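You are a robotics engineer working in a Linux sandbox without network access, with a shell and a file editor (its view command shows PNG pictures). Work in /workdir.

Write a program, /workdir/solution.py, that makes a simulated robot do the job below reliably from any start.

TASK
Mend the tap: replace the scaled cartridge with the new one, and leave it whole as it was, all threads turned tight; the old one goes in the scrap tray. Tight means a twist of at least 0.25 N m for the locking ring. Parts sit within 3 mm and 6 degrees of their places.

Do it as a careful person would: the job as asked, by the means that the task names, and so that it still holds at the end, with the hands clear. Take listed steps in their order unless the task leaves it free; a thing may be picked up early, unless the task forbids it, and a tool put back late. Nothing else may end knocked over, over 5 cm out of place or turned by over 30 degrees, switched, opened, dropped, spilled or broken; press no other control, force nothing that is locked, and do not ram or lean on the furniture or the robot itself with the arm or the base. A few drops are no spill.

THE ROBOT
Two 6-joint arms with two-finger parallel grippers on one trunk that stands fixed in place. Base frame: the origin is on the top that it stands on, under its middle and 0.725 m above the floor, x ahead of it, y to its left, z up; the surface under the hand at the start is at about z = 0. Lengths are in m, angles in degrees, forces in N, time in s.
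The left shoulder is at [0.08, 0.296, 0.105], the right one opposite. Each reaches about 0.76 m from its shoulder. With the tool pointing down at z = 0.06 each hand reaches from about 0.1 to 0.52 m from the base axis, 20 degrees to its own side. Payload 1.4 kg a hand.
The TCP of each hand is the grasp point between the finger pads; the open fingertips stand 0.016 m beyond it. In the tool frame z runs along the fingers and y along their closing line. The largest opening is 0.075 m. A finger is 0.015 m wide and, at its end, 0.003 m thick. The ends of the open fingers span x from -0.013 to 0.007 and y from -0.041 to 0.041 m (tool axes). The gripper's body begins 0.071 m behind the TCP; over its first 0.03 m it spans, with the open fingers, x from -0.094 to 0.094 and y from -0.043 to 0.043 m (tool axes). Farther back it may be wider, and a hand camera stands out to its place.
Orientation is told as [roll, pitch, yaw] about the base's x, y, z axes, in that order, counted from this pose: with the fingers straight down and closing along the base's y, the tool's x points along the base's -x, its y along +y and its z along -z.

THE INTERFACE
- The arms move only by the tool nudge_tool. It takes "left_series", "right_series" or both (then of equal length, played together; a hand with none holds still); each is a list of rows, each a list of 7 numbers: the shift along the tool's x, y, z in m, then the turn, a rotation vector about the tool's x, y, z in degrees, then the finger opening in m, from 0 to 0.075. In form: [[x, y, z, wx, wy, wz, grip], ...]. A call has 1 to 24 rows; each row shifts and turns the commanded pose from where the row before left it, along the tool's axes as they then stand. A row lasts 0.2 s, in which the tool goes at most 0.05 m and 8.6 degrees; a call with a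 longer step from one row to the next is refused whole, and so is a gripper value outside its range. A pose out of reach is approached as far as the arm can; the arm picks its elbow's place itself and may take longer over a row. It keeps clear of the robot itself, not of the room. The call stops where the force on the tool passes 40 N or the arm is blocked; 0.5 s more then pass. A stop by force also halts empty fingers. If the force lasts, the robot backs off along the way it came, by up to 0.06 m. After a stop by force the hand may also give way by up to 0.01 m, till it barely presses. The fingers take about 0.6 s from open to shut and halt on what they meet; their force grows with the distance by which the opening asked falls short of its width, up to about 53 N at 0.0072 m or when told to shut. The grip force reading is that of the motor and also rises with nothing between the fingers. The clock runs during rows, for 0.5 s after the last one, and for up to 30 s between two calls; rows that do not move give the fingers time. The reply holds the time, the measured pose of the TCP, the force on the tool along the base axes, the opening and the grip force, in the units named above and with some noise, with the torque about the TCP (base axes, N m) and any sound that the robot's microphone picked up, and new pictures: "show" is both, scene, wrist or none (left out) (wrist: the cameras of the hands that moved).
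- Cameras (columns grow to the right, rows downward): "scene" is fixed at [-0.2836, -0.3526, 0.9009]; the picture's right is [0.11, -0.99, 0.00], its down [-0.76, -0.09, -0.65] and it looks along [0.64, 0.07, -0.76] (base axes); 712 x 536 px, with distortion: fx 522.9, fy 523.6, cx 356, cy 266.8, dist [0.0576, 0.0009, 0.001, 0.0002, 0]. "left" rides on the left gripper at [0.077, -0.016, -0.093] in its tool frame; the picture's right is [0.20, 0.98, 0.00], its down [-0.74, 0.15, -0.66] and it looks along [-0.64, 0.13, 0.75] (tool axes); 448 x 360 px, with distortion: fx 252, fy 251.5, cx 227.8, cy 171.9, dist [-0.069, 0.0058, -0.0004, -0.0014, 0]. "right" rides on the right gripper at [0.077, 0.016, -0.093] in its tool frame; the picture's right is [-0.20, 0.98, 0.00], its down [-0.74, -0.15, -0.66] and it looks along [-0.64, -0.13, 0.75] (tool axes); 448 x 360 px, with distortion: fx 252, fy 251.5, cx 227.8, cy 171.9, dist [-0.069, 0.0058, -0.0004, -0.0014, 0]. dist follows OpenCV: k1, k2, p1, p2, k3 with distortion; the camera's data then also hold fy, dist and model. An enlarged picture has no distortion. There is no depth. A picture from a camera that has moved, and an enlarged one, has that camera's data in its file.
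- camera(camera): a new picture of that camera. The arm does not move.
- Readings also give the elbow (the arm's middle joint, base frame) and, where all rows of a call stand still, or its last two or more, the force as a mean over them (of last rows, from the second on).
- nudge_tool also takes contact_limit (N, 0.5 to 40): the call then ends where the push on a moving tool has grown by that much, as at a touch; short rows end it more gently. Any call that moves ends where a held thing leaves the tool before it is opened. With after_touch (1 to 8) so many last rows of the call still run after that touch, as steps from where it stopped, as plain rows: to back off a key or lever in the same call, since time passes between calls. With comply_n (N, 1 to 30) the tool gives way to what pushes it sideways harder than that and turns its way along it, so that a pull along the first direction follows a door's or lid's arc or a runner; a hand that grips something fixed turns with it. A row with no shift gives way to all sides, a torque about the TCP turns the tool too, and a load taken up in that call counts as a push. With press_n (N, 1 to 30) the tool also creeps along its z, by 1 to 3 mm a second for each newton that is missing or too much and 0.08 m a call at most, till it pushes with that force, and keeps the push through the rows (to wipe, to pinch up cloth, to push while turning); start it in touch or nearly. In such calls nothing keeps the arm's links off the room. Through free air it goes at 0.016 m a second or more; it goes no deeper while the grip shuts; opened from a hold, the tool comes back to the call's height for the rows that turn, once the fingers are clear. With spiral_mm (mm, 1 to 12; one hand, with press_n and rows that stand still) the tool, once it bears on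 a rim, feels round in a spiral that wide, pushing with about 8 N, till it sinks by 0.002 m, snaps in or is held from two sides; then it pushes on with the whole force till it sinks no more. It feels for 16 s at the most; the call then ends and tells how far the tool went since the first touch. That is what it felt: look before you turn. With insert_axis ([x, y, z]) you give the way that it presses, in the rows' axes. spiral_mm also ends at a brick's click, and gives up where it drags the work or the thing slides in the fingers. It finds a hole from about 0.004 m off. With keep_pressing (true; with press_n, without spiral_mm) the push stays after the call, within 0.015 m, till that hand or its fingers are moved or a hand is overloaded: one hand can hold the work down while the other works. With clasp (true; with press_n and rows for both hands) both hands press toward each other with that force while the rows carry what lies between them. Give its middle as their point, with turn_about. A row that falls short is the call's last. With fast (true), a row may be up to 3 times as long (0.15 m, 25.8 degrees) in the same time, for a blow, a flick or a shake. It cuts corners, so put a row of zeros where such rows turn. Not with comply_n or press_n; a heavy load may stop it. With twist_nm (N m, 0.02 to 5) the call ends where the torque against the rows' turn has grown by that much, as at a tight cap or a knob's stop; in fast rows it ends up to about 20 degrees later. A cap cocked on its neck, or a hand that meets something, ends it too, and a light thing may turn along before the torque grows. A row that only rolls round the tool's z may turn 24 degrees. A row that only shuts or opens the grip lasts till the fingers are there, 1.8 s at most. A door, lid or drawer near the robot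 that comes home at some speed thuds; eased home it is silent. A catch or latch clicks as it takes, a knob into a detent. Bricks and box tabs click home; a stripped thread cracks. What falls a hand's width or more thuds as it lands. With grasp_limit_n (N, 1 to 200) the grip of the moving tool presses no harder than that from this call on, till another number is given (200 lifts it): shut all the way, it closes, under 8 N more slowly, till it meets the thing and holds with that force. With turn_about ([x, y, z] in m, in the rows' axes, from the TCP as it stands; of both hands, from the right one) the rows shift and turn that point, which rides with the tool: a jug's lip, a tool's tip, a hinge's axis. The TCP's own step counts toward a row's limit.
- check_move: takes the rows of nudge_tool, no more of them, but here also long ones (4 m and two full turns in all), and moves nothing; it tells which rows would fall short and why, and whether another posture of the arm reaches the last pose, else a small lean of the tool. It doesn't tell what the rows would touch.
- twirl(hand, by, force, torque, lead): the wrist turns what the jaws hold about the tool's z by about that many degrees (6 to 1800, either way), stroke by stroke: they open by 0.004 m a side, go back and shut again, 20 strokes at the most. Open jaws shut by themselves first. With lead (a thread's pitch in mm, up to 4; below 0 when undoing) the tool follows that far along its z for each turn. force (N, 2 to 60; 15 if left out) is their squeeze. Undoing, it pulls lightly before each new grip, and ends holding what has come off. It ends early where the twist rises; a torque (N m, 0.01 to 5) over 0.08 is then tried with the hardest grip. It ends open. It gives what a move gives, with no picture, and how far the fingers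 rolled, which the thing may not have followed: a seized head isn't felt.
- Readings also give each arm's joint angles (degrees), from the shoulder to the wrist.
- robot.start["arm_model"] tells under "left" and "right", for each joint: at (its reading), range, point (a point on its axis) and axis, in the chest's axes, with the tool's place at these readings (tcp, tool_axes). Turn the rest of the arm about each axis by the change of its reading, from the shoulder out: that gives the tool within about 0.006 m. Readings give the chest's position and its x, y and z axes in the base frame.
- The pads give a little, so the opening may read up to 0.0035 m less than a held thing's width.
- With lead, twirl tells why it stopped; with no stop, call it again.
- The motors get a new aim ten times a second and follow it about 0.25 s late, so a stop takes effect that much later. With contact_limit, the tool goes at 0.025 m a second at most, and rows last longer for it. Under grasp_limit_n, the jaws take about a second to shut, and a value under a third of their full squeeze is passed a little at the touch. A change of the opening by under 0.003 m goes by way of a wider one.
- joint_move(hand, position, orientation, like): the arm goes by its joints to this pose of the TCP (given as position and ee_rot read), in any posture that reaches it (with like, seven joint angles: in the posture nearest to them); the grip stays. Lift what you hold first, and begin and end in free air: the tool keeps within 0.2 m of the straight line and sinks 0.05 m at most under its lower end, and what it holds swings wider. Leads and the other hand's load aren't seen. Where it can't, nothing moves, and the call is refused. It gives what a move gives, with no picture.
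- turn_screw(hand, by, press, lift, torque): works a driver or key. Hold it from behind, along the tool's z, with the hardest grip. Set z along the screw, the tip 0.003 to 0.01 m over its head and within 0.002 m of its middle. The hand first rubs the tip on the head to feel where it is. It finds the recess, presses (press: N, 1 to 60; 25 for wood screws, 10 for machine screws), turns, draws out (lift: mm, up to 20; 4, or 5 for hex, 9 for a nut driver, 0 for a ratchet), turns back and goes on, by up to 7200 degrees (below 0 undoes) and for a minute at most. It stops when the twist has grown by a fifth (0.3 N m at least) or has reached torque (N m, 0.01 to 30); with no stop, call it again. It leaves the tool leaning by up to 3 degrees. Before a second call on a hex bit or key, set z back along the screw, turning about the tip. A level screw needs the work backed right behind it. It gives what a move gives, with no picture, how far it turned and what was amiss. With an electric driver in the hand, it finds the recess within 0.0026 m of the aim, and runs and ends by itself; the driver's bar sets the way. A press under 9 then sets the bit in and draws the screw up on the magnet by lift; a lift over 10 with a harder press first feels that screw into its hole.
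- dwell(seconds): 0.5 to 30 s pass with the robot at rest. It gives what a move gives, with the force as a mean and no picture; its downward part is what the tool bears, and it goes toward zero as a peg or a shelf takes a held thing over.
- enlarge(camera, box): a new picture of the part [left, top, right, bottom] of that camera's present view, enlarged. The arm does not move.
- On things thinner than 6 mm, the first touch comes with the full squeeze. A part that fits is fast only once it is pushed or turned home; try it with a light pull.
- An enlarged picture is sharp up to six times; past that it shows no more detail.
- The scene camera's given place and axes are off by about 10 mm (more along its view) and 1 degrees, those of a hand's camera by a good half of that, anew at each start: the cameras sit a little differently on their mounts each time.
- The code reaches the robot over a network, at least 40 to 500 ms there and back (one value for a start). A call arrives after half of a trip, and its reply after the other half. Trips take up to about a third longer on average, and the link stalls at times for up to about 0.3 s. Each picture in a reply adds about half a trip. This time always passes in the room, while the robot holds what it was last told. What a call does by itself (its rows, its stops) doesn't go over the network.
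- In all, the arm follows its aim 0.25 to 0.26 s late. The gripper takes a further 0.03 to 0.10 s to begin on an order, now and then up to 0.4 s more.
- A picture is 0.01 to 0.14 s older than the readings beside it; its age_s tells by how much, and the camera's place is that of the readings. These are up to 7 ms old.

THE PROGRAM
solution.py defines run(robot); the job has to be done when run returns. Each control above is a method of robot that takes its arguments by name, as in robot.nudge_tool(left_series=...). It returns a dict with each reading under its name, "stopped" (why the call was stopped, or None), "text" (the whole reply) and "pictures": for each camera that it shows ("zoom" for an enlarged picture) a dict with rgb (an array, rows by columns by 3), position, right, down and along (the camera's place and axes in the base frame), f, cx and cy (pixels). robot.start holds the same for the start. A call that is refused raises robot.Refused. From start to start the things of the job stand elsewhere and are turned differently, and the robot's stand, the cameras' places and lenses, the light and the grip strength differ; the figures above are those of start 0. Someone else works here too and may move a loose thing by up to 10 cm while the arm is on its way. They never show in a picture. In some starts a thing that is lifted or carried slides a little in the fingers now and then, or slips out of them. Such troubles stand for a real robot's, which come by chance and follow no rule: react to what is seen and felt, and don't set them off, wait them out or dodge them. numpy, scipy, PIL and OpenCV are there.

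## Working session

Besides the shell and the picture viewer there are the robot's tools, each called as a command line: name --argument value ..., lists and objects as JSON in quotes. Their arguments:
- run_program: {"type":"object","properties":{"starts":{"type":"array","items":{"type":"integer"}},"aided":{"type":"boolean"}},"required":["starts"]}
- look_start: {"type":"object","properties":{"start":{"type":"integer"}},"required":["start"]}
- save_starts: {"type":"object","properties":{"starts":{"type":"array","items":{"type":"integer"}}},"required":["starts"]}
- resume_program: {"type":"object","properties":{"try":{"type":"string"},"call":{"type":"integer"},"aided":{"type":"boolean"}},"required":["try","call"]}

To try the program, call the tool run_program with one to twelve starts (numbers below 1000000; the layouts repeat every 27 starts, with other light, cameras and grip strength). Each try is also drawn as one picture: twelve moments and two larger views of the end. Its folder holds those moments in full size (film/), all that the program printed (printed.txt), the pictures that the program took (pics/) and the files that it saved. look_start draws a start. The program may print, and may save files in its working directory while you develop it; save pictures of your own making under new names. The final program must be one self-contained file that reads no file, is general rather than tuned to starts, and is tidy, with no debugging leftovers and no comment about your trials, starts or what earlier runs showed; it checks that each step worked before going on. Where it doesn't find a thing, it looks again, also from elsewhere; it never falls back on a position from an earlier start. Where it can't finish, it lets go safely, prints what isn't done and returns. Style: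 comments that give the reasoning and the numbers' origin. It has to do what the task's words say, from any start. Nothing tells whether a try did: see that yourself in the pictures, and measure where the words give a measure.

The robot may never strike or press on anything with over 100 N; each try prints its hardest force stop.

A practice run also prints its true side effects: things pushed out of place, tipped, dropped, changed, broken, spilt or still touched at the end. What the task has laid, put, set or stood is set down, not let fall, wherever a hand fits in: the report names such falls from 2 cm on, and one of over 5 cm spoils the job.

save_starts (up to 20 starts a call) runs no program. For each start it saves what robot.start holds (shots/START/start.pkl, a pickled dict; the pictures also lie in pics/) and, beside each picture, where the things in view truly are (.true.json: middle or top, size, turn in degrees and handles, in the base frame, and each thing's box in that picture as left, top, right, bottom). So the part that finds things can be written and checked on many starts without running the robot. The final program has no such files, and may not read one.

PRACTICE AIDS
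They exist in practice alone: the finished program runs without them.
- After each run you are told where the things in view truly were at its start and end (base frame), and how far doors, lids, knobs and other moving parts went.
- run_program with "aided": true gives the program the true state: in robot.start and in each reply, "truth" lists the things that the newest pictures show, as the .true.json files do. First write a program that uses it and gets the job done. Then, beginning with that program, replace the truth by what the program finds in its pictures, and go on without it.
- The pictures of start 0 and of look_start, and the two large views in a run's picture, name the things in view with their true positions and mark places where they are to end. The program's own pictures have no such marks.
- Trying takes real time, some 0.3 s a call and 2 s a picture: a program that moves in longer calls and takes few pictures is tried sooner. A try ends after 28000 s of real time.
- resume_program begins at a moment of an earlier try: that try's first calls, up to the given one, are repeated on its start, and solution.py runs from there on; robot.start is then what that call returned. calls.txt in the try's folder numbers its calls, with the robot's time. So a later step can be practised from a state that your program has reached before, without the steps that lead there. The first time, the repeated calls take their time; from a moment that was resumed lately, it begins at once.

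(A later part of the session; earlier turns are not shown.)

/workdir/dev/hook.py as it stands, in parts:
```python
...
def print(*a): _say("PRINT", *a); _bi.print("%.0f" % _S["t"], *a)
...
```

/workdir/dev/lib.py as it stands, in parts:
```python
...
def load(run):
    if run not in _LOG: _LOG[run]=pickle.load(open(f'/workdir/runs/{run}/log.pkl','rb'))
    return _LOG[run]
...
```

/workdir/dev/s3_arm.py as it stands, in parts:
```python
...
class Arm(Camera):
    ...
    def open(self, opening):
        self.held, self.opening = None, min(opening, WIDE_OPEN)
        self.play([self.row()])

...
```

```bash
cd /workdir; sed -n 420,700p dev/s4_job.py; cat dev/hook.py
```

```text
        part = arm.held
        self.make_way(arm, spot)
        tool = next((tool for tool in islice(self.stances(arm, part, arm.hold, spot, 12), 6)
                     if arm.free(arm.route(arm.pose, tool))), None)
        if tool is None:
            return False
        arm.travel(arm.above(tool))
        self.look(arm)
        if not arm.levelled().ground_is(ground, spot, 0.045 if ground == "wood" else 0.025):
            return False
        arm.travel(over(0.03))
        arm.settle(over(0.012), 0.002, 2)  # the table's height, by the arm's readings, is uncertain by 10 mm
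        if not arm.press(-UP, 0.05, 5):
            raise Trouble(f"found nothing to set the {part.name} on")
        self.loose[part] = arm.pose @ arm.hold
        self.let_go(arm)
        return True

    def park(self, arm, users):
        """Set the held part down on a free spot where these arms can take it."""
        tried = []
        while not tried or not self.set_down(arm, tried[-1], "wood"):
            tried.append(self.free_spot(users, arm.held, tried))

    def fetch(self, arm, part, suits=lambda hold: True):
        """Get a part into this hand in a hold that suits. If it lies badly for that, first put it better."""
        for _ in range(7):
            if part in self.stack:
                movers = [self.arm]
            else:  # beyond 0.5 a hand must lean so far that it has to take the part twice anyway
                movers = sorted(self.arms, key=lambda one: max(apart(one.base, self.place_of(part)), 0.5) + (one is not arm) * MM)
            for mover in movers:
                if part in self.stack:
                    self.make_way(mover, place(self.tap))
                else:
                    self.locate(mover, part)
                pose, holds = self.pose_of(part), list(self.holds(mover, part))
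                hold = self.choose(arm, part, pose, holds, suits) if mover is arm else None
                if hold is not None:
                    return self.pick_up(arm, part, hold)
                hold = self.choose(mover, part, pose, holds)
                if hold is not None:
                    self.pick_up(mover, part, hold)
                    self.park(mover, {mover, arm})
                    break
            else:
                break
        raise Trouble(f"the hands cannot get at the {part.name}")

    def put_on(self, part):
        """Bring the held part over its seat by sight, push it home and let go."""
        arm = self.arm
        self.make_way(arm, place(self.tap))
        yaws = [0] if part is HANDLE else range(0, 360, 15)
        hold = self.choose(arm, part, self.tap @ shift(z=part.seat), [arm.hold @ turn(z=-yaw) for yaw in yaws])
        if hold is None:
            raise Trouble(f"the hand cannot bring the {part.name} to its seat")
        facing = turn(z=angles(inverse(hold) @ arm.hold)[2])

        def over(height):
            foot = self.tap @ shift(z=height) @ facing
            return arm.leaned(foot @ inverse(arm.hold), place(foot))

        def align(height, tolerance):
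            if not self.track_held(arm):
                raise Trouble(f"the {part.name} is not to be seen in the fingers")
            self.track_tap()
            arm.settle(over(height), tolerance, 4, 0.01)

        self.failed.append(over(part.seat))
        arm.travel(over(self.clear_height() + 0.012))
        align(self.clear_height(), 0.0015)
        if part.entry + 0.015 < self.clear_height():
            arm.settle(over(part.entry + 0.008), 0.001, 2, 0.01)
        for _ in range(4):
            align(part.entry + 0.003, 0.0005)
            snaps, snap_fit = arm.snaps, part in (DOME, HANDLE)
            arm.press(-self.tap[:3, 2], part.entry - part.seat + 0.015, 9 if snap_fit else 5)
            if snap_fit and arm.snaps == snaps and self.foot_height() < part.seat + 0.007:
                arm.press(-self.tap[:3, 2], 0.01, 20)
            if self.foot_height() < part.seat + (0.0095 if part is RING else 0.003):  # the thread is 6 mm long
                break
            self.lift_off(part.entry + 0.006)
        else:
            raise Trouble(f"the {part.name} does not go onto its seat")
        self.failed.pop()
        self.stack[part] = shift(z=self.foot_height() if part is RING else part.seat)
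        if part is RING:
            self.screw_down()
        self.let_go(arm)

    # ---- the locking ring

    def roll(self, angle, pace, **options):
        """Turn the tool about its own axis, anticlockwise as seen from above."""
        count = max(1, int(np.ceil(abs(angle) / pace)))
        return self.arm.play([self.arm.row(wz=-angle / count)] * count, **options)

    def stroke_ends(self):
        """The rolls between which the hand can turn: the wrist allows 100 degrees either way, the mast maybe less."""
        def roomy(roll):
            poses = [arm.pose @ turn(z=now - step) for step in np.linspace(now, roll, 6)]
            return arm.free(poses + [shift(*step * 0.005) @ poses[-1] for step in compass(4)])

        arm = self.arm
        now = arm.polar(arm.pose)[5]
        return [next(filter(roomy, np.linspace(end, now, 12)), now) for end in (-100, 100)]

    def regrip_ring(self, roll):
        """Let go of the ring, turn the hand to this roll and grip it again. Returns the ring's rise over its seat."""
        arm = self.arm
        arm.open(0.068)
        self.roll(roll - arm.polar(arm.pose)[5], 23)
        seen = self.see_on_tap(RING)
        if seen is None:
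            raise Trouble("the locking ring is not to be seen on the tap")
        self.stack[RING] = shift(z=seen[2, 3])
        pose = self.pose_of(RING)
        facing = heading(-(inverse(pose) @ arm.pose)[:3, 0])
        arm.settle(pose @ shift(z=RING.grip) @ turn(z=facing) @ frame(HANGING), 0.0015, 2)
        arm.close(RING, pose, 50)
        return seen[2, 3] - RING.seat

    def unscrew(self):
        """Turn the ring in strokes until it follows a light pull. A turn lifts it 1.5 mm, and it is free at 6."""
        first, last = self.stroke_ends()
        for stroke in range(30):
            rise = self.regrip_ring(first)
            self.roll(last - first, 12)
            if (rise > 0.005 or stroke * (last - first) > 1300) and not self.arm.press(self.tap[:3, 2], 0.01, 7):
                return
        raise Trouble("the locking ring does not come off")

    def screw_down(self):
        """Turn the ring in strokes until the twist rises, and does so again at once with a fresh grip.

        Friction in the wrist shows as up to 0.15 N m, so a rise of 0.45 leaves over 0.25 on the ring.
        """
        arm, stopped = self.arm, False
        last, first = self.stroke_ends()
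        for _ in range(30):
            rise, proof = self.regrip_ring(first), stopped
            arm.play([arm.row(z=0.003)])  # a light push, for the thread to catch
            angle = 30 if proof else 200 if rise > 0.0015 else 120  # slower near the end: a stop takes 0.25 s
            stopped = self.roll(-min(angle, first - last), angle / 23.9, twist_nm=0.45)
            if stopped and proof:
                return
        raise Trouble("the locking ring does not get tight")

    # ---- the steps

    def strip(self, part):
        """Take a part off and stand it on the table; if it has fallen over, it is righted, or it would roll."""
        self.fetch(self.arm, part, lambda hold: abs(swing(hold)) < MOST_LEAN + 15)
        self.park(self.arm, [self.arm])

    def in_tray(self, part):
        """Whether a loose part shows with the tray's red all round it."""
        arm = self.nearest_arm(self.place_of(part))
        self.locate(arm, part)
        points = apply(self.loose[part], part.points)
        arm.wide.hide(points)
        return arm.wide.ground_is("red", self.place_of(part) + UP * points[:, 2].min(), 0.03)

    def scrap(self, part):
        """Set the scaled cartridge down in the tray, and see that it is there."""
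        def aim():  # the tray's floor leaves over 30 mm of play; at the edge of the reach use a third of it
            inward = arm.base - self.tray
            return self.tray + unit(inward) * np.clip(length(inward) - 0.5, 0, 0.01) + UP * 0.004

        if part in self.loose and apart(self.place_of(part), self.tray) < 0.1 and self.in_tray(part):
            return
        arm = self.nearest_arm(self.tray)
        self.fetch(arm, part, lambda hold: any(True for _ in self.stances(arm, part, hold, aim(), 4)))
        self.hover(arm, self.tray)
        if not self.see_tray(arm):
            self.find_tray()
        if not self.set_down(arm, aim(), "red") or not self.in_tray(part):
            raise Trouble(f"the {part.name} is not in the tray")

    def refit(self, part):
        """Put a part on the tap, and see that it sits well within the 3 mm and 6 degrees allowed."""
        def suits(hold):
            if abs(swing(hold)) > 12 or part is not HANDLE:
                return abs(swing(hold)) <= 12
            # The handle goes on one way round only, and gripping may turn it by 3 degrees.
            seat = self.tap @ shift(z=part.seat)
            return (self.arm.reaches(shift(z=0.02) @ seat @ inverse(hold))
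                    and all(self.choose(self.arm, part, seat @ turn(z=yaw), [hold]) is not None for yaw in (-3, 3)))

        self.fetch(self.arm, part, suits)
        self.put_on(part)
        seen = self.see_on_tap(part)
        if seen is None or seen[2, 3] - part.seat > 0.0025 or length(angles(seen)) > 4:
            raise Trouble(f"the {part.name} does not sit in its place")
        self.stack[part] = shift(z=part.seat)

    def recover(self, part):
        """Free the hands after a trouble, and find out whether the part is on the tap."""
        fallen = False
        for arm in self.arms:
            near_tap = arm is self.arm and apart(place(arm.pose), place(self.tap)) < 0.05
            if arm.held and part not in self.stack:
                # A cartridge that slides is caught by its neck or stem; other parts have no thinner place.
                if arm.still_holds(0.006 if part in (OLD, NEW) else arm.grasped - 0.008):
                    self.track_held(arm)
                    if near_tap:
                        self.lift_off(self.clear_height() + 0.01)
                    return self.park(arm, [arm])
                self.loose[part], fallen = shift(*place(arm.pose)[:2]), True
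            if not arm.idle and (arm.opening == 0 or arm.pose[2, 3] < HIGH - 0.025):
                arm.open(max(arm.opening, 2 * part.radius + 0.014))
                arm.rise(UP * np.clip(0.14 - arm.pose[2, 3], 0, 0.06), place(arm.pose), 0.015)
        if fallen or apart(self.place_of(part), place(self.tap)) < 0.1:
            self.hover(self.arm, place(self.tap))
            self.loose[part] = self.pose_of(part)
            self.stack.pop(part, None)
            seen = self.see_on_tap(part)
            if seen is not None:
                self.stack[part] = seen
                del self.loose[part]

    def insist(self, step, part):
        """Do a step; after a trouble, take stock and do it again. Returns whether it is done."""
        troubles = Counter()
        while sum(troubles.values()) < 7 and max(troubles.values(), default=0) < 3:
            try:
                if troubles:
                    self.recover(part)
                step(part)
                return True
            except self.mishaps as trouble:
                print(f"Trouble: {trouble}.")
                troubles[str(trouble)] += 1
        self.recover(part)
        return False

    def work(self):
        self.find_tap()
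        self.search(NEW)
        self.find_tray()
        for step, part in list(self.undone):
            if self.insist(step, part):
                self.undone.remove((step, part))
            elif part is not OLD or OLD in self.stack:  # a stray old cartridge need not leave the tap in pieces
                return

    def withdraw(self):
        """Lower whatever is still held onto what lies below it, and take the hands out of the way."""
        for arm in self.arms:
            with suppress(*self.mishaps):
                if arm.held:
                    arm.press(-UP, 0.2, 5)
                    self.let_go(arm)
            with suppress(*self.mishaps):
                if not arm.idle:
                    self.lookout(arm, 0)


def run(robot):
    job = Job(robot)
    try:
        job.work()
    except job.mishaps as trouble:
        print(f"Trouble: {trouble}.")
    job.withdraw()
    for step, part in job.undone:
        print(f"Not done: {step.__name__} the {part.name}.")
    if not job.undone:
        print("The tap is mended.")


# ======================= development hooks (not in the final file)
import pickle as _pk, time as _tm, re as _re, traceback as _tb, builtins as _bi, functools as _ft
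np.set_printoptions(precision=1, suppress=True, linewidth=250)
_log = open("log.txt", "w"); _FITS = []; _VIEWS = []; _S = dict(depth=0, t=0.0, job=None, n=0)
def _say(*a): _log.write("%6.1f %s%s\n" % (_S["t"], " " * _S["depth"], " ".join(map(str, a)))); _log.flush()
def print(*a): _say("PRINT", *a); _bi.print("%.0f" % _S["t"], *a)
def _eul(T): return Rotation.from_matrix(T[:3, :3]).as_euler("xyz", degrees=True)
def _show(x):
    if isinstance(x, np.ndarray) and x.shape == (4, 4): return f"<{place(x) * 1000}{_eul(x)}>"
    if isinstance(x, np.ndarray) and x.size <= 3: return str(x * 1000)
    if isinstance(x, (Part, Camera)): return x.name
    if isinstance(x, (list, tuple)): return "(" + ",".join(_show(i) for i in x[:4]) + ")"
    if isinstance(x, (float, np.floating)): return "%.4g" % x
    return str(x) if isinstance(x, (int, bool, str, np.integer, np.bool_, type(None))) else "."
class _Robot:
    def __init__(s, r): s._r = r; s.start = r.start; s.Refused = r.Refused; s.last = {}
    def __getattr__(s, name):
        def call(**k):
            r = getattr(s._r, name)(**k); _S["n"] += 1; _S["t"] = r.get("time", _S["t"])
            if name == "nudge_tool":
                h = "left" if "left_series" in k else "right"; rows = np.array(k[h + "_series"])
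                ex = [l for l in r["text"].split("\n") if not l.startswith(("left", "right", "time", "chest"))]
                _say(f"#{_S['n']} {h[0]} {len(rows)}r d={rows[:, :3].sum(0) * 1000} w={rows[:, 3:6].sum(0)} g={rows[-1, 6] * 1000:.0f}", {a: b for a, b in k.items() if "series" not in a} or "",
                     f"-> p={np.array(r[h + '_position']) * 1000} e={r[h + '_ee_rot']} F={r[h + '_wrist_force']} Tz={r[h + '_ft_torque'][2]} o={r[h + '_opening'] * 1000:.1f}", *[e[:150] for e in ex])
            elif name == "check_move":
                if "short" in r["text"]: _say(f"#{_S['n']} check", r["text"][:130])
            elif name in ("camera", "enlarge"):
                T = r.get("truth"); s.last = {t["name"]: t for t in (T if isinstance(T, list) else T["things"])} if T else {}
                _S["truth"] = s.last
            else: _say(f"#{_S['n']}", name, k, r["text"][-200:])
            return r
        return call
def _trace(cls, names):
    for name in names:
        if not hasattr(cls, name): continue
        def wrap(f, name):
            @_ft.wraps(f)
            def g(self, *a, **k):
                _say(name.upper(), *map(_show, a)); _S["depth"] += 1; _S.setdefault("stack", []).append(name)
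                try: out = f(self, *a, **k)
                finally: _S["depth"] -= 1; _S["stack"].pop()
                if out is not None and not isinstance(out, View): _say("=", _show(out))
                return out
            return g
        setattr(cls, name, wrap(getattr(cls, name), name))
_trace(Job, [n for n, f in vars(Job).items() if callable(f) and n not in ("__init__", "look", "look_round", "righted", "at_tap", "nearest_arm", "obstacles", "open_hand", "mistaken", "holds", "stances", "plate_in_view", "clear_height", "foot_height", "work", "roll", "pose_of", "place_of", "upward", "coaxial", "make_way", "insist")])
_trace(Arm, ["calibrate", "press"])
_settle = Arm.settle
def _st(self, goal, tolerance=0.001, *a, **k):
    out = _settle(self, goal, tolerance, *a, **k)
    if out: _say("settled", _S["stack"][-1], "tol %.1f over %.1f miss %.1f" % (tolerance * 1000, (self.pose[2, 3] - goal[2, 3]) * 1000, length(place(self.pose) - place(goal)) * 1000))
    return out
Arm.settle = _st
_vinit = View.__init__
def _vi(self, picture, wood=None): _vinit(self, picture, wood); self.picture = picture; self.id = -1
View.__init__ = _vi
def _shot(cls):
    f = cls.shoot
    def g(self, box=None):
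        v = f(self, box)
        if cls is Camera and isinstance(self, Arm): return v
        v.id = len(_VIEWS); j = _S["job"]
        _VIEWS.append(dict(pic={k: (cv2.imencode(".jpg", x, [cv2.IMWRITE_JPEG_QUALITY, 96, cv2.IMWRITE_JPEG_SAMPLING_FACTOR, cv2.IMWRITE_JPEG_SAMPLING_FACTOR_444])[1] if k == "rgb" else x) for k, x in v.picture.items()}, pose=v.pose, wood=v.wood, cam=self.name, n=_S["n"], t=_S["t"], where=list(_S.get("stack", [])), truth=_S.get("truth"),
                       stack={p.name: T for p, T in j.stack.items()} if j else None, held=getattr(getattr(self, "held", None), "name", None), hold=getattr(self, "hold", None), tap=j.tap if j else None, sag=getattr(self, "sag", None),
                       width=getattr(self, "width", None), mount=getattr(self, "mount", np.eye(4))))
        return v
    cls.shoot = g
_shot(Camera); _shot(Arm)
_fit = fit; _seek = seek
def _note(tag, view, outline, guess, out):
    d = inverse(guess) @ out[0]
    _say(f"{tag} v{view.id} {outline.__name__[:-8]} {out[1]:.2f}/{out[2]} moved {place(d) * 1000}{angles(d)} -> {_show(out[0])}")
    _FITS.append(dict(v=view.id, name=outline.__name__, guess=guess, pose=out[0], share=out[1], count=out[2], where=list(_S.get("stack", [])), px=[p[2].astype(np.float16) for p in project(view, outline, out[0])]))
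def fit(view, outline, guess, *a, **k):
    out = _fit(view, outline, guess, *a, **k)
    if not _S.get("seeking"): _note("fit", view, outline, guess, out)
    return out
def seek(view, outline, guesses, *a, **k):
    _S["seeking"] = True
    try: out = _seek(view, outline, guesses, *a, **k)
    finally: _S["seeking"] = False
    _note("seek", view, outline, guesses[0], out)
    return out
_init = Job.__init__
def _ini(self, robot): _init(self, robot); _S["job"] = self
Job.__init__ = _ini
import os as _os, json as _js
_TEST = _js.load(open("/workdir/dev/test.json")) if _os.path.exists("/workdir/dev/test.json") else {}
_pick = Job.pick_up
def _pk_up(self, arm, part, hold):
    _pick(self, arm, part, hold)
    rng = _S.setdefault("rng", np.random.default_rng(int(self.scene.robot.start["pictures"]["scene"]["rgb"].sum())))
    todo = _S.setdefault("drops", [n for n in _TEST.get("drop", []) if rng.random() < _TEST.get("p", 1)])
    if part.name not in todo: return
    todo.remove(part.name)
    spot = self.free_spot([arm], part, []); b, r = arm.polar(shift(*spot))[:2]
    if rng.random() < _TEST.get("natural", .5):
        rows = arm.rows(arm.route(arm.pose, arm.above(arm.from_polar(b, r, HIGH, 10))), 0.045, 8.5); k = int(rng.integers(0, max(1, len(rows) - 2)))
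        rows = rows[:k + 3]
        for row in rows[k:]: row[6] = 0.07
        print("TEST natural drop", part.name, k, len(rows)); arm.play(rows + rows[-1:] * 0 + [[0.] * 6 + [0.07]])
    else:
        roll = rng.choice([-90, 90, 0] if part is HANDLE else [0, 0, 45]); out = rng.uniform(55, 80); z = rng.uniform(.075, .11)
        arm.travel(arm.from_polar(b, max(r, .3), HIGH, 12, 0, roll)); arm.move([arm.from_polar(b, max(r, .3) + .02, HIGH, out, 0, roll), arm.from_polar(b, max(r, .3) + .02, z, out, 0, roll)])
        print("TEST tilted drop", part.name, roll, round(out), round(z, 3)); held = arm.held; arm.held = None
        arm.play([[0.] * 6 + [0.075], [0., 0, -.04, 0, 0, 0, .075]]); arm.opening = .075; arm.move([arm.from_polar(b, max(r, .3), HIGH, out, 0, roll), arm.from_polar(b, max(r, .3), HIGH, 12, 0, roll)])
        arm.opening = 0.; arm.held = held; raise Trouble("test drop " + part.name)
Job.pick_up = _pk_up
_run = run
def run(robot):
    try: _run(_Robot(robot))
    except Exception:
        _say("CRASH"); _say(_tb.format_exc()); _bi.print(_tb.format_exc()[-900:])
    finally:
        _pk.dump(dict(views=_VIEWS, fits=_FITS), open("log.pkl", "wb"))
```

```bash
cd /workdir; cat dev/s1_base.py; cat dev/lg.sh; ls runs | tail -30
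```

```text
"""Mend a mixer tap: strip it, scrap the scaled cartridge, fit the new one and rebuild it.

The order is the leaflet's: handle, cover dome, locking ring and cartridge come off, and go
back the other way round. The arm nearest to the tap does the work; the other one only
passes on what the first cannot reach.

The arm's readings are wrong by millimetres and degrees, but they are steady. So nothing is
aimed by them alone: a hand's camera measures both the held part and its seat, and the hand
moves by the difference. Poses are 4 x 4 matrices in the base frame, lengths are in metres
and angles in degrees. The sizes of the parts were measured from enlarged pictures.
"""
from collections import Counter
from contextlib import suppress
from copy import copy
from itertools import islice, product

import cv2
import numpy as np
from numpy.linalg import inv as inverse
from scipy import ndimage
from scipy.spatial.transform import Rotation

MM = 0.001
UP = np.array([0.0, 0.0, 1.0])
HANGING = np.diag([-1.0, 1.0, -1.0])  # the tool's axes at roll = pitch = yaw = 0


class Trouble(Exception):
    """A step has gone wrong."""


# ---------------------------------------------------------------------------- geometry

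def frame(axes=np.eye(3), at=(0, 0, 0)):
    pose = np.eye(4)
    pose[:3, :3], pose[:3, 3] = axes, at
    return pose


def shift(x=0.0, y=0.0, z=0.0):
    return frame(at=(x, y, z))


def turn(x=0.0, y=0.0, z=0.0):
    """The pose of a turn by this rotation vector."""
    return frame(Rotation.from_rotvec([x, y, z], degrees=True).as_matrix())


def about(point, turned):
    """The same turn, made about a point."""
    return shift(*point) @ turned @ shift(*-point)


def apply(pose, points):
    return np.asarray(points) @ pose[:3, :3].T + pose[:3, 3]


def place(pose):
    return pose[:3, 3]


def angles(pose):
    """The rotation vector of a pose."""
    return Rotation.from_matrix(pose[:3, :3]).as_rotvec(degrees=True)


def length(vector):
    return np.linalg.norm(vector, axis=-1)


def unit(vector):
    return vector / length(vector)[..., None]


def apart(a, b):
    """The distance between points as seen from above."""
    return length(np.asarray(a)[..., :2] - np.asarray(b)[..., :2])


def heading(vector):
    return np.degrees(np.arctan2(vector[1], vector[0]))


def tilt(pose):
    return np.degrees(np.arccos(np.clip(pose[2, 2], -1, 1)))


def upright(pose):
    """The same pose, stood straight on the table."""
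    return shift(*place(pose)[:2]) @ turn(z=heading(pose[:3, 0]))


def compass(count):
    """Level unit vectors, evenly spread."""
    angle = np.arange(count) * 2 * np.pi / count
    return np.stack([np.cos(angle), np.sin(angle), 0 * angle], 1)


def lattice(spans, cell):
    """Offsets that fill a box of these half sizes."""
    steps = [np.arange(-round(span / cell), round(span / cell) + 1) * cell for span in spans]
    return np.stack(np.meshgrid(*steps, indexing="ij"), -1).reshape(-1, 3)


def grid(centre, half, cell, z=0.0):
    """A square of points on a level plane: x grows with the row and y with the column."""
    steps = np.arange(-round(half / cell), round(half / cell) + 1) * cell
    return np.stack(np.meshgrid(centre[0] + steps, centre[1] + steps, [z], indexing="ij"), -1)[:, :, 0]


# ---------------------------------------------------------------------------- pictures

def sample(image, pixels):
    pixels = pixels.astype(np.float32)
    return cv2.remap(image, pixels[..., 0], pixels[..., 1], cv2.INTER_LINEAR, borderMode=cv2.BORDER_REPLICATE)


class View:
    """A picture with the pose and the lens of its camera."""

    def __init__(self, picture, wood=None):
        self.rgb = picture["rgb"].astype(np.float32)
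        self.size = np.array(self.rgb.shape[1::-1])
        self.focal = np.array([picture["f"], picture.get("fy", picture["f"])])
        self.centre = np.array([picture["cx"], picture["cy"]])
        self.dist = np.array(picture.get("dist", np.zeros(5)), float)
        axes = np.array([picture["right"], picture["down"], picture["along"]]).T
        self.pose = frame(Rotation.from_matrix(axes).as_matrix(), picture["position"])
        self.hidden = np.zeros(self.rgb.shape[:2], np.uint8)
        # Logarithms of red and blue over green do not change with brightness, and a colour
        # cast only adds to them. Taking off the table's own values removes the cast.
        red, green, blue = np.moveaxis(cv2.GaussianBlur(self.rgb, (0, 0), 0.7) + 4, -1, 0)
        tint = np.stack([np.log(red / green), np.log(blue / green)], -1)
        self.wood = self.wood_tint(tint) if wood is None else wood
        self.tint = tint - self.wood
        self.fields = {}

    @staticmethod
    def wood_tint(tint):
        """Under a neutral light the table's tint is about (0.23, -0.27); casts add up to 0.12."""
        usual = np.array([0.23, -0.27], np.float32)
        near = tint[length(tint - usual) < 0.17]
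        if len(near) < 500:
            return usual
        warmth = near[:, 0] - near[:, 1]  # the floor can be in that range too, but it is paler
        return np.median(near[warmth > np.percentile(warmth, 80) - 0.1], 0)

    @property
    def eye(self):
        return place(self.pose)

    def pixels(self, points):
        local = apply(inverse(self.pose), points)
        flat = local[..., :2] / np.maximum(local[..., 2:], 1e-3)
        if self.dist.any():
            (x, y), (k1, k2, p1, p2, k3) = np.moveaxis(flat, -1, 0), self.dist
            r2 = np.minimum(x * x + y * y, 4)  # far outside the picture the lens model folds back
            k = 1 + r2 * (k1 + r2 * (k2 + r2 * k3))
            flat = np.stack([x * k + 2 * p1 * x * y + p2 * (r2 + 2 * x * x),
                             y * k + p1 * (r2 + 2 * y * y) + 2 * p2 * x * y], -1)
        return flat * self.focal + self.centre

    def scale(self, point):
        """Pixels per metre at a point."""
        return self.focal[0] / max(apply(inverse(self.pose), point)[2], 0.02)

    def shows(self, pixels, margin=0):
        inside = np.all((pixels >= margin) & (pixels <= self.size - 1 - margin), -1)
        column, row = np.moveaxis(np.clip(pixels, 0, self.size - 1).round().astype(int), -1, 0)
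        return inside & (self.hidden[row, column] == 0)

    def hull(self, points):
        return cv2.convexHull(np.clip(self.pixels(points), -9999, 9999).round().astype(np.int32))

    def hide(self, points):
        """Rule out what lies within the outline of these points, and a millimetre round it."""
        outline = self.hull(points)
        cv2.fillPoly(self.hidden, [outline], 1)
        cv2.polylines(self.hidden, [outline], True, 1, int(2 * MM * self.scale(points.mean(0))) + 3)

    def colour(self, name):
        """How surely, from 0 to 1, each pixel has this colour.

        Against the table's, the tint of the plate is (-0.48, 0.53), of the new cartridge
        (-0.62, 0.64), of white or grey (-0.23, 0.27), of the tray (0.75, 0.1) and of brass
        (0, -0.6). Each ramp lies between its colour and the nearest other one.
        """
        u, v = np.moveaxis(self.tint, -1, 0)
        ramp = {"wood": lambda: (0.17 - np.hypot(u, v - 0.02)) / 0.05,
                "blue": lambda: ((v - u) / 2 - 0.38) / 0.07,
                "red": lambda: np.minimum(u - 0.17, v + 0.15) / 0.08,
                "brass": lambda: (-0.2 - v) / 0.1,
                "ground": lambda: np.maximum(self.colour("wood"), self.colour("red"))}[name]()
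        return np.clip(ramp, 0, 1).astype(np.float32)

    def from_above(self, image, points):
        """The values of an image at a grid of points; 0 where the picture does not show them."""
        pixels = self.pixels(points)
        return sample(image, pixels) * self.shows(pixels)

    def ground_is(self, colour, spot, radius):
        """Whether the ground round a spot has this colour, as far as the picture shows it."""
        cells = grid(spot, radius, 0.003, spot[2])
        seen = self.shows(self.pixels(cells)) & (apart(cells, spot) < radius)
        return seen.sum() < 30 or self.from_above(self.colour(colour), cells)[seen].mean() > 0.8

    def contrast(self, kind):
        """An image that rises where an edge of this kind is crossed outward."""
        red, green, blue = np.moveaxis(self.rgb, -1, 0)
        return {"blue": lambda: red - blue,
                "not blue": lambda: blue - red,
                "red": lambda: (green + blue) / 2 - red,
                "brass": lambda: blue - (red + green) / 2,
                "ground": lambda: 40 * self.colour("ground"),
                "dark": lambda: self.rgb.mean(2),
                "bright": lambda: -self.rgb.mean(2),
                "any": lambda: self.rgb / np.float32(3 ** 0.5)}[kind]()

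    def edge_field(self, kind, blur):
        """Vectors of about unit length that cross the edges of this kind, smeared over some pixels.

        Edges of either sense have their angle doubled, which makes both senses alike. Wood and
        noise, with slopes of under 3 grey levels a pixel, hardly count.
        """
        if (kind, blur) not in self.fields:
            image = np.atleast_3d(self.contrast(kind))
            dx, dy = (ndimage.gaussian_filter(image, (1, 1, 0), order=order) for order in ((0, 1, 0), (1, 0, 0)))
            power = (dx * dx + dy * dy).sum(2) + 3 ** 2
            if kind == "any":
                field = np.dstack([(dx * dx - dy * dy).sum(2) / power, 2 * (dx * dy).sum(2) / power])
            else:
                field = np.dstack([dx, dy]) / np.sqrt(power)[..., None]
            field[self.hidden > 0] = 0
            field = cv2.GaussianBlur(field, (0, 0), blur) * np.float32(np.hypot(1, blur / 1.5))
            field[[0, -1]] = field[:, [0, -1]] = 0  # so that it is zero outside the picture too
            self.fields[kind, blur] = field
        return self.fields[kind, blur]
#!/bin/bash
# lg.sh run from to : compact log between times
awk -v a=$2 -v b=$3 '$1+0>=a && $1+0<=b || $1!~/^[0-9.]+$/' runs/$1/log.txt | sed -E 's/ +/ /g; s/\[ /[/g; s/ \]/]/g; s/([0-9])\.([] ])/\1\2/g; s/-0([] ])/0\1/g; s/d=\[0 0 0\] //; s/w=\[0 0 0\] //; s/, / /g; s/\(<\[.*>\) \.//; s/stopped in row ([0-9]+) .*/STOP\1/; s/\{.contact_limit.: ([0-9.]+)\}/cl\1/; s/\{.grasp_limit_n.: ([0-9]+)\}/gl\1/; s/\{.twist_nm.: ([0-9.]+)\}/tw\1/; s/moved //' | grep -v -E '^ ?[0-9.]+ (TRACK_TAP|TRACK_HELD.*|FREE_SPOTS.*|= True)$' | cut -c1-${4:-170}
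016_start38
016_start39
016_start43
016_start51
016_start52
016_start53
017_start32
017_start33
017_start34
017_start35
017_start36
017_start40
017_start41
017_start42
017_start45
017_start46
017_start48
017_start57
018_start111
018_start113
018_start114
018_start115
018_start116
018_start117
018_start121
018_start122
018_start123
018_start126
018_start127
018_start129
```

```bash
cd /workdir; for r in 018_start113 018_start116 018_start122 018_start114; do echo "== $r"; t=$(grep -n "PUT_ON handle" runs/$r/log.txt | tail -1 | awk -F: '{print $2}' | awk '{print $1}'); dev/lg.sh $r $t 99999 200 | grep -E "PRESS|heard|LET_GO|cl9|cl20|g=5|g=6" | tail -14; done
```

```text
== 018_start113
 511.8 PRESS [-40.8 9.2 -999.1] 0.034 9
 513.5 #392 r 5r d=[-0.2 0.1 19] g=0 cl9 -> p=[300.9 -128.2 113.3] e=[1.6 1.8 30.8] F=[0.6 0.7 -1.3] Tz=0.0 o=42.9
 515.0 #393 r 5r d=[2 0.4 19] w=[0.2 0.5 0.2] g=0 cl9 -> p=[301.1 -127.1 110.8] e=[1.6 0.4 30.8] F=[-1.1 -1.3 -1.7] Tz=0.01 o=42.9 heard: snap STOP5
 516.6 #394 r 5r d=[3.1 -0.3 19] w=[0.2 1.9 0.2] g=0 cl9 -> p=[300.8 -126.5 110.8] e=[1.5 0.2 31.0] F=[-1.0 -1.5 -1.0] Tz=0.01 o=42.9 STOP5
 516.6 LET_GO right
 517.6 #395 r 1r g=58 -> p=[300.9 -126.4 110.8] e=[1.5 0.2 31.0] F=[0.3 -0.3 -0.1] Tz=0.01 o=58.2 heard: pop
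 518.8 #396 r 3r d=[-0.9 -0.1 -32.7] g=58 -> p=[301.6 -127 142.6] e=[1.6 0.0 30.9] F=[-1.2 -1.0 -0.6] Tz=0.03 o=58.2
 523.1 #398 r 11r d=[115 -120.8 -45.5] w=[8 -14.3 30] g=58 -> p=[242.7 -298.4 167.6] e=[-0.2 -13.6 0.1] F=[1.2 0.6 1.3] Tz=0.02 o=58.2
== 018_start116
 602.1 PRESS [-49.7 -46.6 -997.7] 0.034 9
 604.1 #413 r 5r d=[0 -0.2 19] g=0 cl9 -> p=[301.1 -138.5 132.5] e=[-0.1 2.7 29.8] F=[-0.8 0.0 -0.3] Tz=0.0 o=43.2 STOP5
 605.7 #414 r 5r d=[-0.9 0.6 19] w=[0.1 1.1 -0.1] g=0 cl9 -> p=[299.5 -139.8 132.6] e=[-0.2 3.4 29.9] F=[-3.2 -1.4 -0.6] Tz=0.01 o=43.2 STOP4
 613.1 PRESS [-51.7 -55.4 -997.1] 0.034 9
 615.0 #422 r 5r d=[-0.2 -0.2 19] g=0 cl9 -> p=[301.2 -135.7 133.1] e=[-0.6 3.8 29.8] F=[-0.4 -0.2 -1.3] Tz=0.0 o=43.2 STOP5
 616.5 #423 r 5r d=[-1.2 0.2 19] w=[0.1 1 -0.1] g=0 cl9 -> p=[300.8 -135.5 133.1] e=[-0.7 4.0 29.9] F=[-0.1 -0.5 1.5] Tz=-0.01 o=43.2 STOP4
 624.1 PRESS [-52.9 -45.9 -997.5] 0.034 9
 625.9 #431 r 5r d=[-0.1 -0.3 19] g=0 cl9 -> p=[304 -134.3 119.4] e=[-0.1 3.5 30.6] F=[2.1 -0.2 1.0] Tz=0.03 o=43.2
 627.5 #432 r 5r d=[4.7 -0.6 19] w=[-0.2 0.7 0.1] g=0 cl9 -> p=[305.1 -134.3 114.7] e=[-0.2 2.7 30.3] F=[-1.4 0.6 0.3] Tz=0.02 o=43.1 heard: snap STOP4
 629.2 #433 r 5r d=[6.2 -0.1 18.9] w=[-0.3 1.5 -0.2] g=0 cl9 -> p=[305.3 -134.1 114.2] e=[-0.1 1.6 30.3] F=[-0.6 -0.6 -1.1] Tz=0.0 o=43.1 heard: pop STOP5
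 629.2 LET_GO right
 630.4 #434 r 1r g=58 -> p=[305.3 -134 114.2] e=[-0.1 1.6 30.3] F=[-0.3 -0.4 0.4] Tz=0.01 o=58.0
 631.7 #435 r 3r d=[-1.3 0.4 -31.3] g=58 -> p=[307 -132.8 145.2] e=[-0.1 1.7 30.3] F=[-3.1 -1.7 -2.1] Tz=-0.02 o=58.0
 636.5 #437 r 11r d=[117.6 -114.6 -43] w=[6.2 -15.9 29.6] g=58 -> p=[239.9 -299.5 167.1] e=[-0.1 -13.7 -0.1] F=[0.9 0.6 1.1] Tz=-0.02 o=58.0
== 018_start122
 515.3 PRESS [-5 -20.2 -999.8] 0.034 9
 517.0 #369 r 5r d=[0 -0.1 19] g=0 cl9 -> p=[266.8 -93.6 119.8] e=[-0.4 0.8 45.9] F=[0.7 1.2 0.0] Tz=-0.02 o=43.7
 518.7 #370 r 5r d=[1.1 0.1 19] w=[-0.1 0.1 0] g=0 cl9 -> p=[266.7 -93.3 116.1] e=[-0.4 -0.8 45.9] F=[-1.3 -2.1 -2.5] Tz=-0.03 o=43.7 heard: snap STOP5
 520.3 #371 r 5r d=[1.6 -0.2 19] w=[-0.1 1.7 0] g=0 cl9 -> p=[267 -93.3 115.9] e=[-0.4 -0.5 45.9] F=[-0.5 -1.6 -0.8] Tz=-0.03 o=43.7 STOP4
 520.3 LET_GO right
 521.3 #372 r 1r g=58 -> p=[266.6 -92.9 115.6] e=[-0.4 0.4 46.0] F=[-0.3 -0.7 -1.4] Tz=-0.04 o=57.6 heard: pop
 522.6 #373 r 3r d=[-0.3 0.1 -27.6] g=58 -> p=[266.6 -92.8 142.2] e=[-0.4 0.5 46.0] F=[-1.0 -2.0 -1.5] Tz=0.01 o=57.6
 527.4 #375 r 12r d=[120.1 -139.6 -45.5] w=[9.2 -14.4 45.1] g=58 -> p=[240.5 -298.1 167] e=[-0.2 -13.6 -0.2] F=[0.1 1.3 0.6] Tz=-0.04 o=57.6
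== 018_start114
 614.9 PRESS [-11.2 23.6 -999.7] 0.034 9
 616.7 #443 r 5r d=[-1.4 0.1 18.9] g=0 cl9 -> p=[271.3 -47.6 113.8] e=[0.9 4.5 29.0] F=[0.6 1.0 0.5] Tz=-0.01 o=43.1
 618.1 #444 r 5r d=[-2.3 0.9 18.9] w=[-0.3 -0.3 0] g=0 cl9 -> p=[271.5 -48 112.6] e=[1.4 4.2 29.1] F=[-0.3 -1.2 -0.8] Tz=-0.07 o=43.1 heard: snap STOP4
 618.1 LET_GO right
 619.3 #445 r 1r g=58 -> p=[271.7 -47.9 112.3] e=[1.6 4.2 29.1] F=[0.8 0.7 1.0] Tz=-0.01 o=57.7
 620.5 #446 r 3r d=[3 -0.2 -31.4] w=[-0.7 -1.9 -0.1] g=58 -> p=[271.8 -48.9 139.2] e=[1.9 2.6 29.1] F=[-0.1 -0.4 -1.1] Tz=0.04 o=57.7
 625.8 #448 r 14r d=[113.4 -204.6 -55.4] w=[7.8 -17.7 27.7] g=58 -> p=[239.8 -300.8 167.8] e=[0.3 -14.1 0.0] F=[0.6 0.0 0.5] Tz=-0.06 o=57.7
```

```bash
cd /workdir; r=018_start126; t=$(grep -n "PUT_ON cover" runs/$r/log.txt | head -1 | awk -F: '{print $2}' | awk '{print $1}'); dev/lg.sh $r $t 99999 220 | grep -E "PRESS|heard|LET_GO|cl9|cl20|g=7|PRINT|STOP" | head -24; grep -h "heard" runs/018_*/log.txt | grep -o "heard.*" | sort | uniq -c; grep -h "commanded" runs/018_start126/log.txt | head -2
```

```text
 633.5 PRESS [16.1 24.6 -999.6] 0.0442 9
 635.2 #444 r 5r d=[-0.1 0 19] g=0 cl9 -> p=[274.5 -48.7 107.6] e=[1.1 -1.0 19.0] F=[0.9 1.0 0.4] Tz=-0.04 o=56.4 STOP5
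 636.7 #445 r 5r d=[-1.1 1.6 19] w=[0 0.1 -0.2] g=0 cl9 -> p=[274.1 -47 106.4] e=[1.4 -1.4 19.0] F=[-0.7 -1.4 -2.7] Tz=0.0 o=56.4 STOP4
 638.6 #446 r 5r d=[-0.9 -0.2 19] w=[0.3 0.5 -0.2] g=0 cl9 -> p=[273.6 -45.9 89.7] e=[1.1 0.0 19.4] F=[1.7 0.9 0.6] Tz=0.0 o=56.4
 640.5 #447 r 5r d=[-1.7 -1 19] w=[0 -0.9 0.2] g=0 cl9 -> p=[273.5 -46.2 81.7] e=[1.7 -0.5 19.2] F=[-0.5 0.8 2.0] Tz=0.01 o=56.4 STOP5
 642.1 #448 r 5r d=[-2 -0.8 19] w=[0.6 -0.4 0] g=0 cl9 -> p=[272.9 -45.7 81.9] e=[1.6 -0.7 19.4] F=[3.1 2.3 2.7] Tz=0.05 o=56.4 STOP4
 642.1 PRESS [16.1 24.6 -999.6] 0.01 20
 644.4 #449 r 8r d=[-0.3 -0.3 30] g=0 cl20 -> p=[272.5 -45.2 75.2] e=[2.0 -1.6 19.2] F=[2.1 1.8 16.4] Tz=-0.01 o=56.4 heard: snap
 646.8 #450 r 8r d=[-0.4 -0.9 30] w=[0.4 0.9 -0.2] g=0 cl20 -> p=[273.4 -45.6 61.2] e=[2.1 -1.6 19.2] F=[-0.1 -1.1 19.5] Tz=-0.07 o=57.0
 646.8 LET_GO right
 647.8 #451 r 1r g=71 -> p=[272.7 -45.2 45.4] e=[2.1 -0.5 19.1] F=[0.8 1.2 0.1] Tz=0.02 o=71.7 stops so far: 1 the hardest at 40 N STOP1
 647.8 PRINT Trouble: the right hand was stopped: STOP1
 648.7 #452 r 1r g=71 -> p=[273.4 -44.7 45.3] e=[2.2 -0.7 19.1] F=[1.4 1.2 0.9] Tz=0.03 o=71.7 stops so far: 1 the hardest at 40 N
 650.5 #453 r 5r d=[-0.7 2.3 -60] g=71 -> p=[272.7 -45.8 99.5] e=[1.9 -0.2 19.1] F=[-0.6 -2.1 -1.8] Tz=-0.05 o=71.7 stops so far: 1 the hardest at 40 N
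 651.4 #454 r 1r d=[-1 1 -5.8] w=[-0.3 -0.5 0] g=71 -> p=[272.5 -45 106.5] e=[2.0 -0.2 19.1] F=[-0.6 -1.4 -0.6] Tz=-0.01 o=71.7 stops so far: 1 the hardest at 40 N
 654.0 #456 r 8r d=[44.7 -27.9 -68.2] w=[-3.1 -8.4 -30.8] g=71 -> p=[238.5 -90.1 165.2] e=[0.1 -10.8 49.2] F=[0.0 -1.9 -0.8] Tz=-0.01 o=71.7 stops so far: 1 the hardest at 40 N
 658.1 #460 r 1r g=72 -> p=[238.5 -90 165.3] e=[0.1 -10.8 49.2] F=[0.1 -1.3 -0.4] Tz=0.02 o=71.7 stops so far: 1 the hardest at 40 N
 660.4 #461 r 8r d=[-44 31.8 58.6] w=[5.1 7.5 30.1] g=72 -> p=[273.1 -39 123.7] e=[0.8 -2.3 19.6] F=[1.2 0.3 1.2] Tz=0.03 o=71.7 stops so far: 1 the hardest at 40 N
 663.4 #463 r 1r d=[1.4 -6.2 7.7] w=[0.1 1 0.5] g=72 -> p=[273.6 -44.9 114.2] e=[0.3 -1.0 19.2] F=[-0.7 -0.8 0.8] Tz=-0.02 o=71.7 stops so far: 1 the hardest at 40 N
 665.9 #465 r 2r d=[-0.9 -1.7 21.2] w=[-0.6 -0.2 0.3] g=72 -> p=[276.5 -46.5 92.6] e=[0.7 -1.1 18.6] F=[0.6 1.2 0.6] Tz=-0.01 o=71.7 stops so far: 1 the hardest at 40 N
 668.1 #467 r 1r d=[1.6 0.7 13.3] w=[-0.2 -0.1 -0.2] g=72 -> p=[274.9 -47.3 77.8] e=[0.6 -1.0 18.6] F=[0.7 0.9 1.3] Tz=-0.01 o=71.7 stops so far: 1 the hardest at 40 N
 669.0 #468 r 1r d=[-0.4 1.2 -1.5] w=[-0.3 -0.2 -0.2] g=72 -> p=[274.7 -47 77.8] e=[1.0 -0.9 18.8] F=[-0.1 -0.1 0.0] Tz=-0.02 o=71.7 stops so far: 1 the hardest at 40 N
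 671.4 #470 r 1r d=[-0.3 1.1 -1.7] w=[0.1 -0.2 0] g=72 -> p=[273.8 -46.7 78.1] e=[0.9 -1.0 18.9] F=[0.3 0.5 0.0] Tz=0.01 o=71.7 stops so far: 1 the hardest at 40 N
 672.3 #471 r 1r d=[-1.1 0.5 -1.4] w=[0 -0.1 0.1] g=72 -> p=[274.8 -46 79.4] e=[1.0 -1.1 18.9] F=[-1.5 -0.9 -0.8] Tz=-0.02 o=71.7 stops so far: 1 the hardest at 40 N
     28 heard: pop
      1 heard: pop stopped in row 5 (right hand): the force on the tool changed by as much as was asked; the commanded pose now lies on the row's line, as far along as t
      1 heard: pop stops so far: 1, the hardest at 40 N
     11 heard: snap
      7 heard: snap stopped in row 4 (right hand): the force on the tool changed by as much as was asked; the commanded pose now lies on the row's line, as far along as t
      7 heard: snap stopped in row 5 (right hand): the force on the tool changed by as much as was asked; the commanded pose now lies on the row's line, as far along as t
      1 heard: snap stops so far: 1, the hardest at 40 N
      1 heard: snap stops so far: 1, the hardest at 40 N stopped in row 3 (right hand): the force on the tool changed by as much as was asked; the commanded pose now lies on the row's line, as far along as t
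      1 heard: thud stopped in row 16 (right hand): the held thing left the tool; the commanded pose is now the measured one
      1 heard: thud stopped in row 6 (right hand): the held thing left the tool; the commanded pose is now the measured one
  74.3     #51 r 4r d=[ 0.4 -0.1 15. ] w=[ 0.  0. -0.] g=0 {'contact_limit': 5} -> p=[ 313.8 -209.3   23.7] e=[0.3, -1.6, 19.5] F=[1.4, 0.5, 1.4] Tz=0.0 o=42.8 stopped in row 4 (right hand): the force on the tool changed by as much as was asked; the commanded pose now lies on the row's line, as far along as t
  75.5     #52 r 4r d=[ 0.7 -0.7 15. ] w=[-0.1  0.1  0. ] g=0 {'contact_limit': 5} -> p=[ 313.7 -209.6   23.9] e=[0.3, -1.6, 19.5] F=[1.6, -0.6, -0.4] Tz=0.02 o=42.8 stopped in row 3 (right hand): the force on the tool changed by as much as was asked; the commanded pose now lies on the row's line, as far along as t
```

```bash
cd /workdir; cat > dev/end.py <<'E'
import sys, pickle, glob, re
for d in sorted(glob.glob(f"/workdir/runs/{sys.argv[1]}_start*"), key=lambda s: int(s.split("start")[1])):
    V = pickle.load(open(d + "/log.pkl", "rb"))["views"]
    first, last = {}, {}
    for v in V:
        for n, t in (v["truth"] or {}).items():
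            first.setdefault(n, t); last[n] = t
    if len(sys.argv) > 2: print(last); break
    h = [n for n in first if "handle" in n][0]
    print(d.split("/")[-1], {k: (first[h].get(k), last[h].get(k)) for k in ("yaw", "turn", "tilt", "foot_top_z") if k in last[h]})
E
python3 dev/end.py 018 x | cut -c1-1500; python3 dev/end.py 018; grep -n "^HANDLE\|^DOME\|^RING\|^NEW\|^OLD" -A3 dev/s2_fit.py | head -40
```

```text
{'new cartridge': {'name': 'new cartridge', 'centre': [0.075, -0.1, 0.075], 'size': [0.035, 0.035, 0.066], 'yaw': -66.0, 'tilt': 0, 'foot_top_z': [0.042, 0.108]}, 'cover dome': {'name': 'cover dome', 'centre': [0.075, -0.1, 0.07], 'size': [0.057, 0.057, 0.036], 'yaw': 87.0, 'tilt': 0, 'foot_top_z': [0.052, 0.088]}, 'tap handle': {'name': 'tap handle', 'centre': [0.103, -0.1, 0.103], 'size': [0.044, 0.1, 0.026], 'yaw': 91.0, 'tilt': 0, 'foot_top_z': [0.089, 0.116]}, 'scrap tray': {'name': 'scrap tray', 'centre': [0.274, 0.252, 0.011], 'size': [0.13, 0.11, 0.022], 'yaw': 93.0, 'tilt': 0, 'foot_top_z': [0.0, 0.022]}, 'leaflet': {'name': 'leaflet', 'centre': [-0.219, -0.032, 0.133], 'size': [0.42, 0.193, 0.265], 'yaw': 101.0, 'tilt': 0, 'foot_top_z': [0.0, 0.265]}, 'scaled cartridge': {'name': 'scaled cartridge', 'centre': [0.272, 0.254, 0.037], 'size': [0.035, 0.035, 0.066], 'yaw': 122.0, 'tilt': 0, 'foot_top_z': [0.004, 0.07]}, 'locking ring': {'name': 'locking ring', 'centre': [0.075, -0.1, 0.069], 'size': [0.05, 0.05, 0.025], 'yaw': 57.0, 'tilt': 0, 'foot_top_z': [0.056, 0.081]}}
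018_start111 {'yaw': (90.0, 91.0), 'tilt': (0, 0), 'foot_top_z': ([0.089, 0.116], [0.089, 0.116])}
018_start113 {'yaw': (-45.0, -45.0), 'tilt': (0, 4), 'foot_top_z': ([0.089, 0.116], [0.085, 0.118])}
018_start114 {'yaw': (-90.0, -90.0), 'tilt': (0, 0), 'foot_top_z': ([0.089, 0.116], [0.089, 0.116])}
018_start115 {'yaw': (-45.0, -45.0), 'tilt': (0, 0), 'foot_top_z': ([0.089, 0.116], [0.089, 0.116])}
018_start116 {'yaw': (-45.0, -47.0), 'tilt': (0, 1), 'foot_top_z': ([0.089, 0.116], [0.09, 0.117])}
018_start117 {'yaw': (-45.0, -45.0), 'tilt': (0, 0), 'foot_top_z': ([0.089, 0.116], [0.089, 0.116])}
018_start121 {'yaw': (-45.0, -45.0), 'tilt': (0, 0), 'foot_top_z': ([0.089, 0.116], [0.089, 0.116])}
018_start122 {'yaw': (-45.0, -46.0), 'tilt': (0, 3), 'foot_top_z': ([0.089, 0.116], [0.085, 0.117])}
018_start123 {'yaw': (-45.0, -45.0), 'tilt': (0, 0), 'foot_top_z': ([0.089, 0.116], [0.089, 0.116])}
018_start126 {'yaw': (-90.0, -90.0), 'tilt': (0, 0), 'foot_top_z': ([0.089, 0.116], [0.089, 0.116])}
018_start127 {'yaw': (-45.0, -45.0), 'tilt': (0, 0), 'foot_top_z': ([0.089, 0.116], [0.089, 0.116])}
018_start129 {'yaw': (-45.0, -45.0), 'tilt': (0, 0), 'foot_top_z': ([0.089, 0.116], [0.089, 0.116])}
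347:OLD = Part("scaled cartridge", old_cartridge_outline, **CARTRIDGE)
348:NEW = Part("new cartridge", new_cartridge_outline, **CARTRIDGE)
349:RING = Part("locking ring", ring_outline, [(0, 25, 0, 26)], grip=22, seat=53.8, entry=67,
350-            falls=[90, 180], covers=[(12.5, 0, 34), (5.5, 0, 54)])
351:DOME = Part("cover dome", dome_outline, [(0, 28.5, 0, 36)], grip=24, seat=52.8, entry=82,
352-            falls=[90, 180], covers=[(29.5, -50, 1), (13.5, 0, 36), (5.5, 0, 56)])
353:HANDLE = Part("handle", handle_outline, [(0, 22, 0, 26)] + [(y, 14, 16, 26) for y in (-33, -50, -67)],
354-              grip=22, seat=89, entry=108, falls=[90, -90, 180], covers=[])
355-
356-
```

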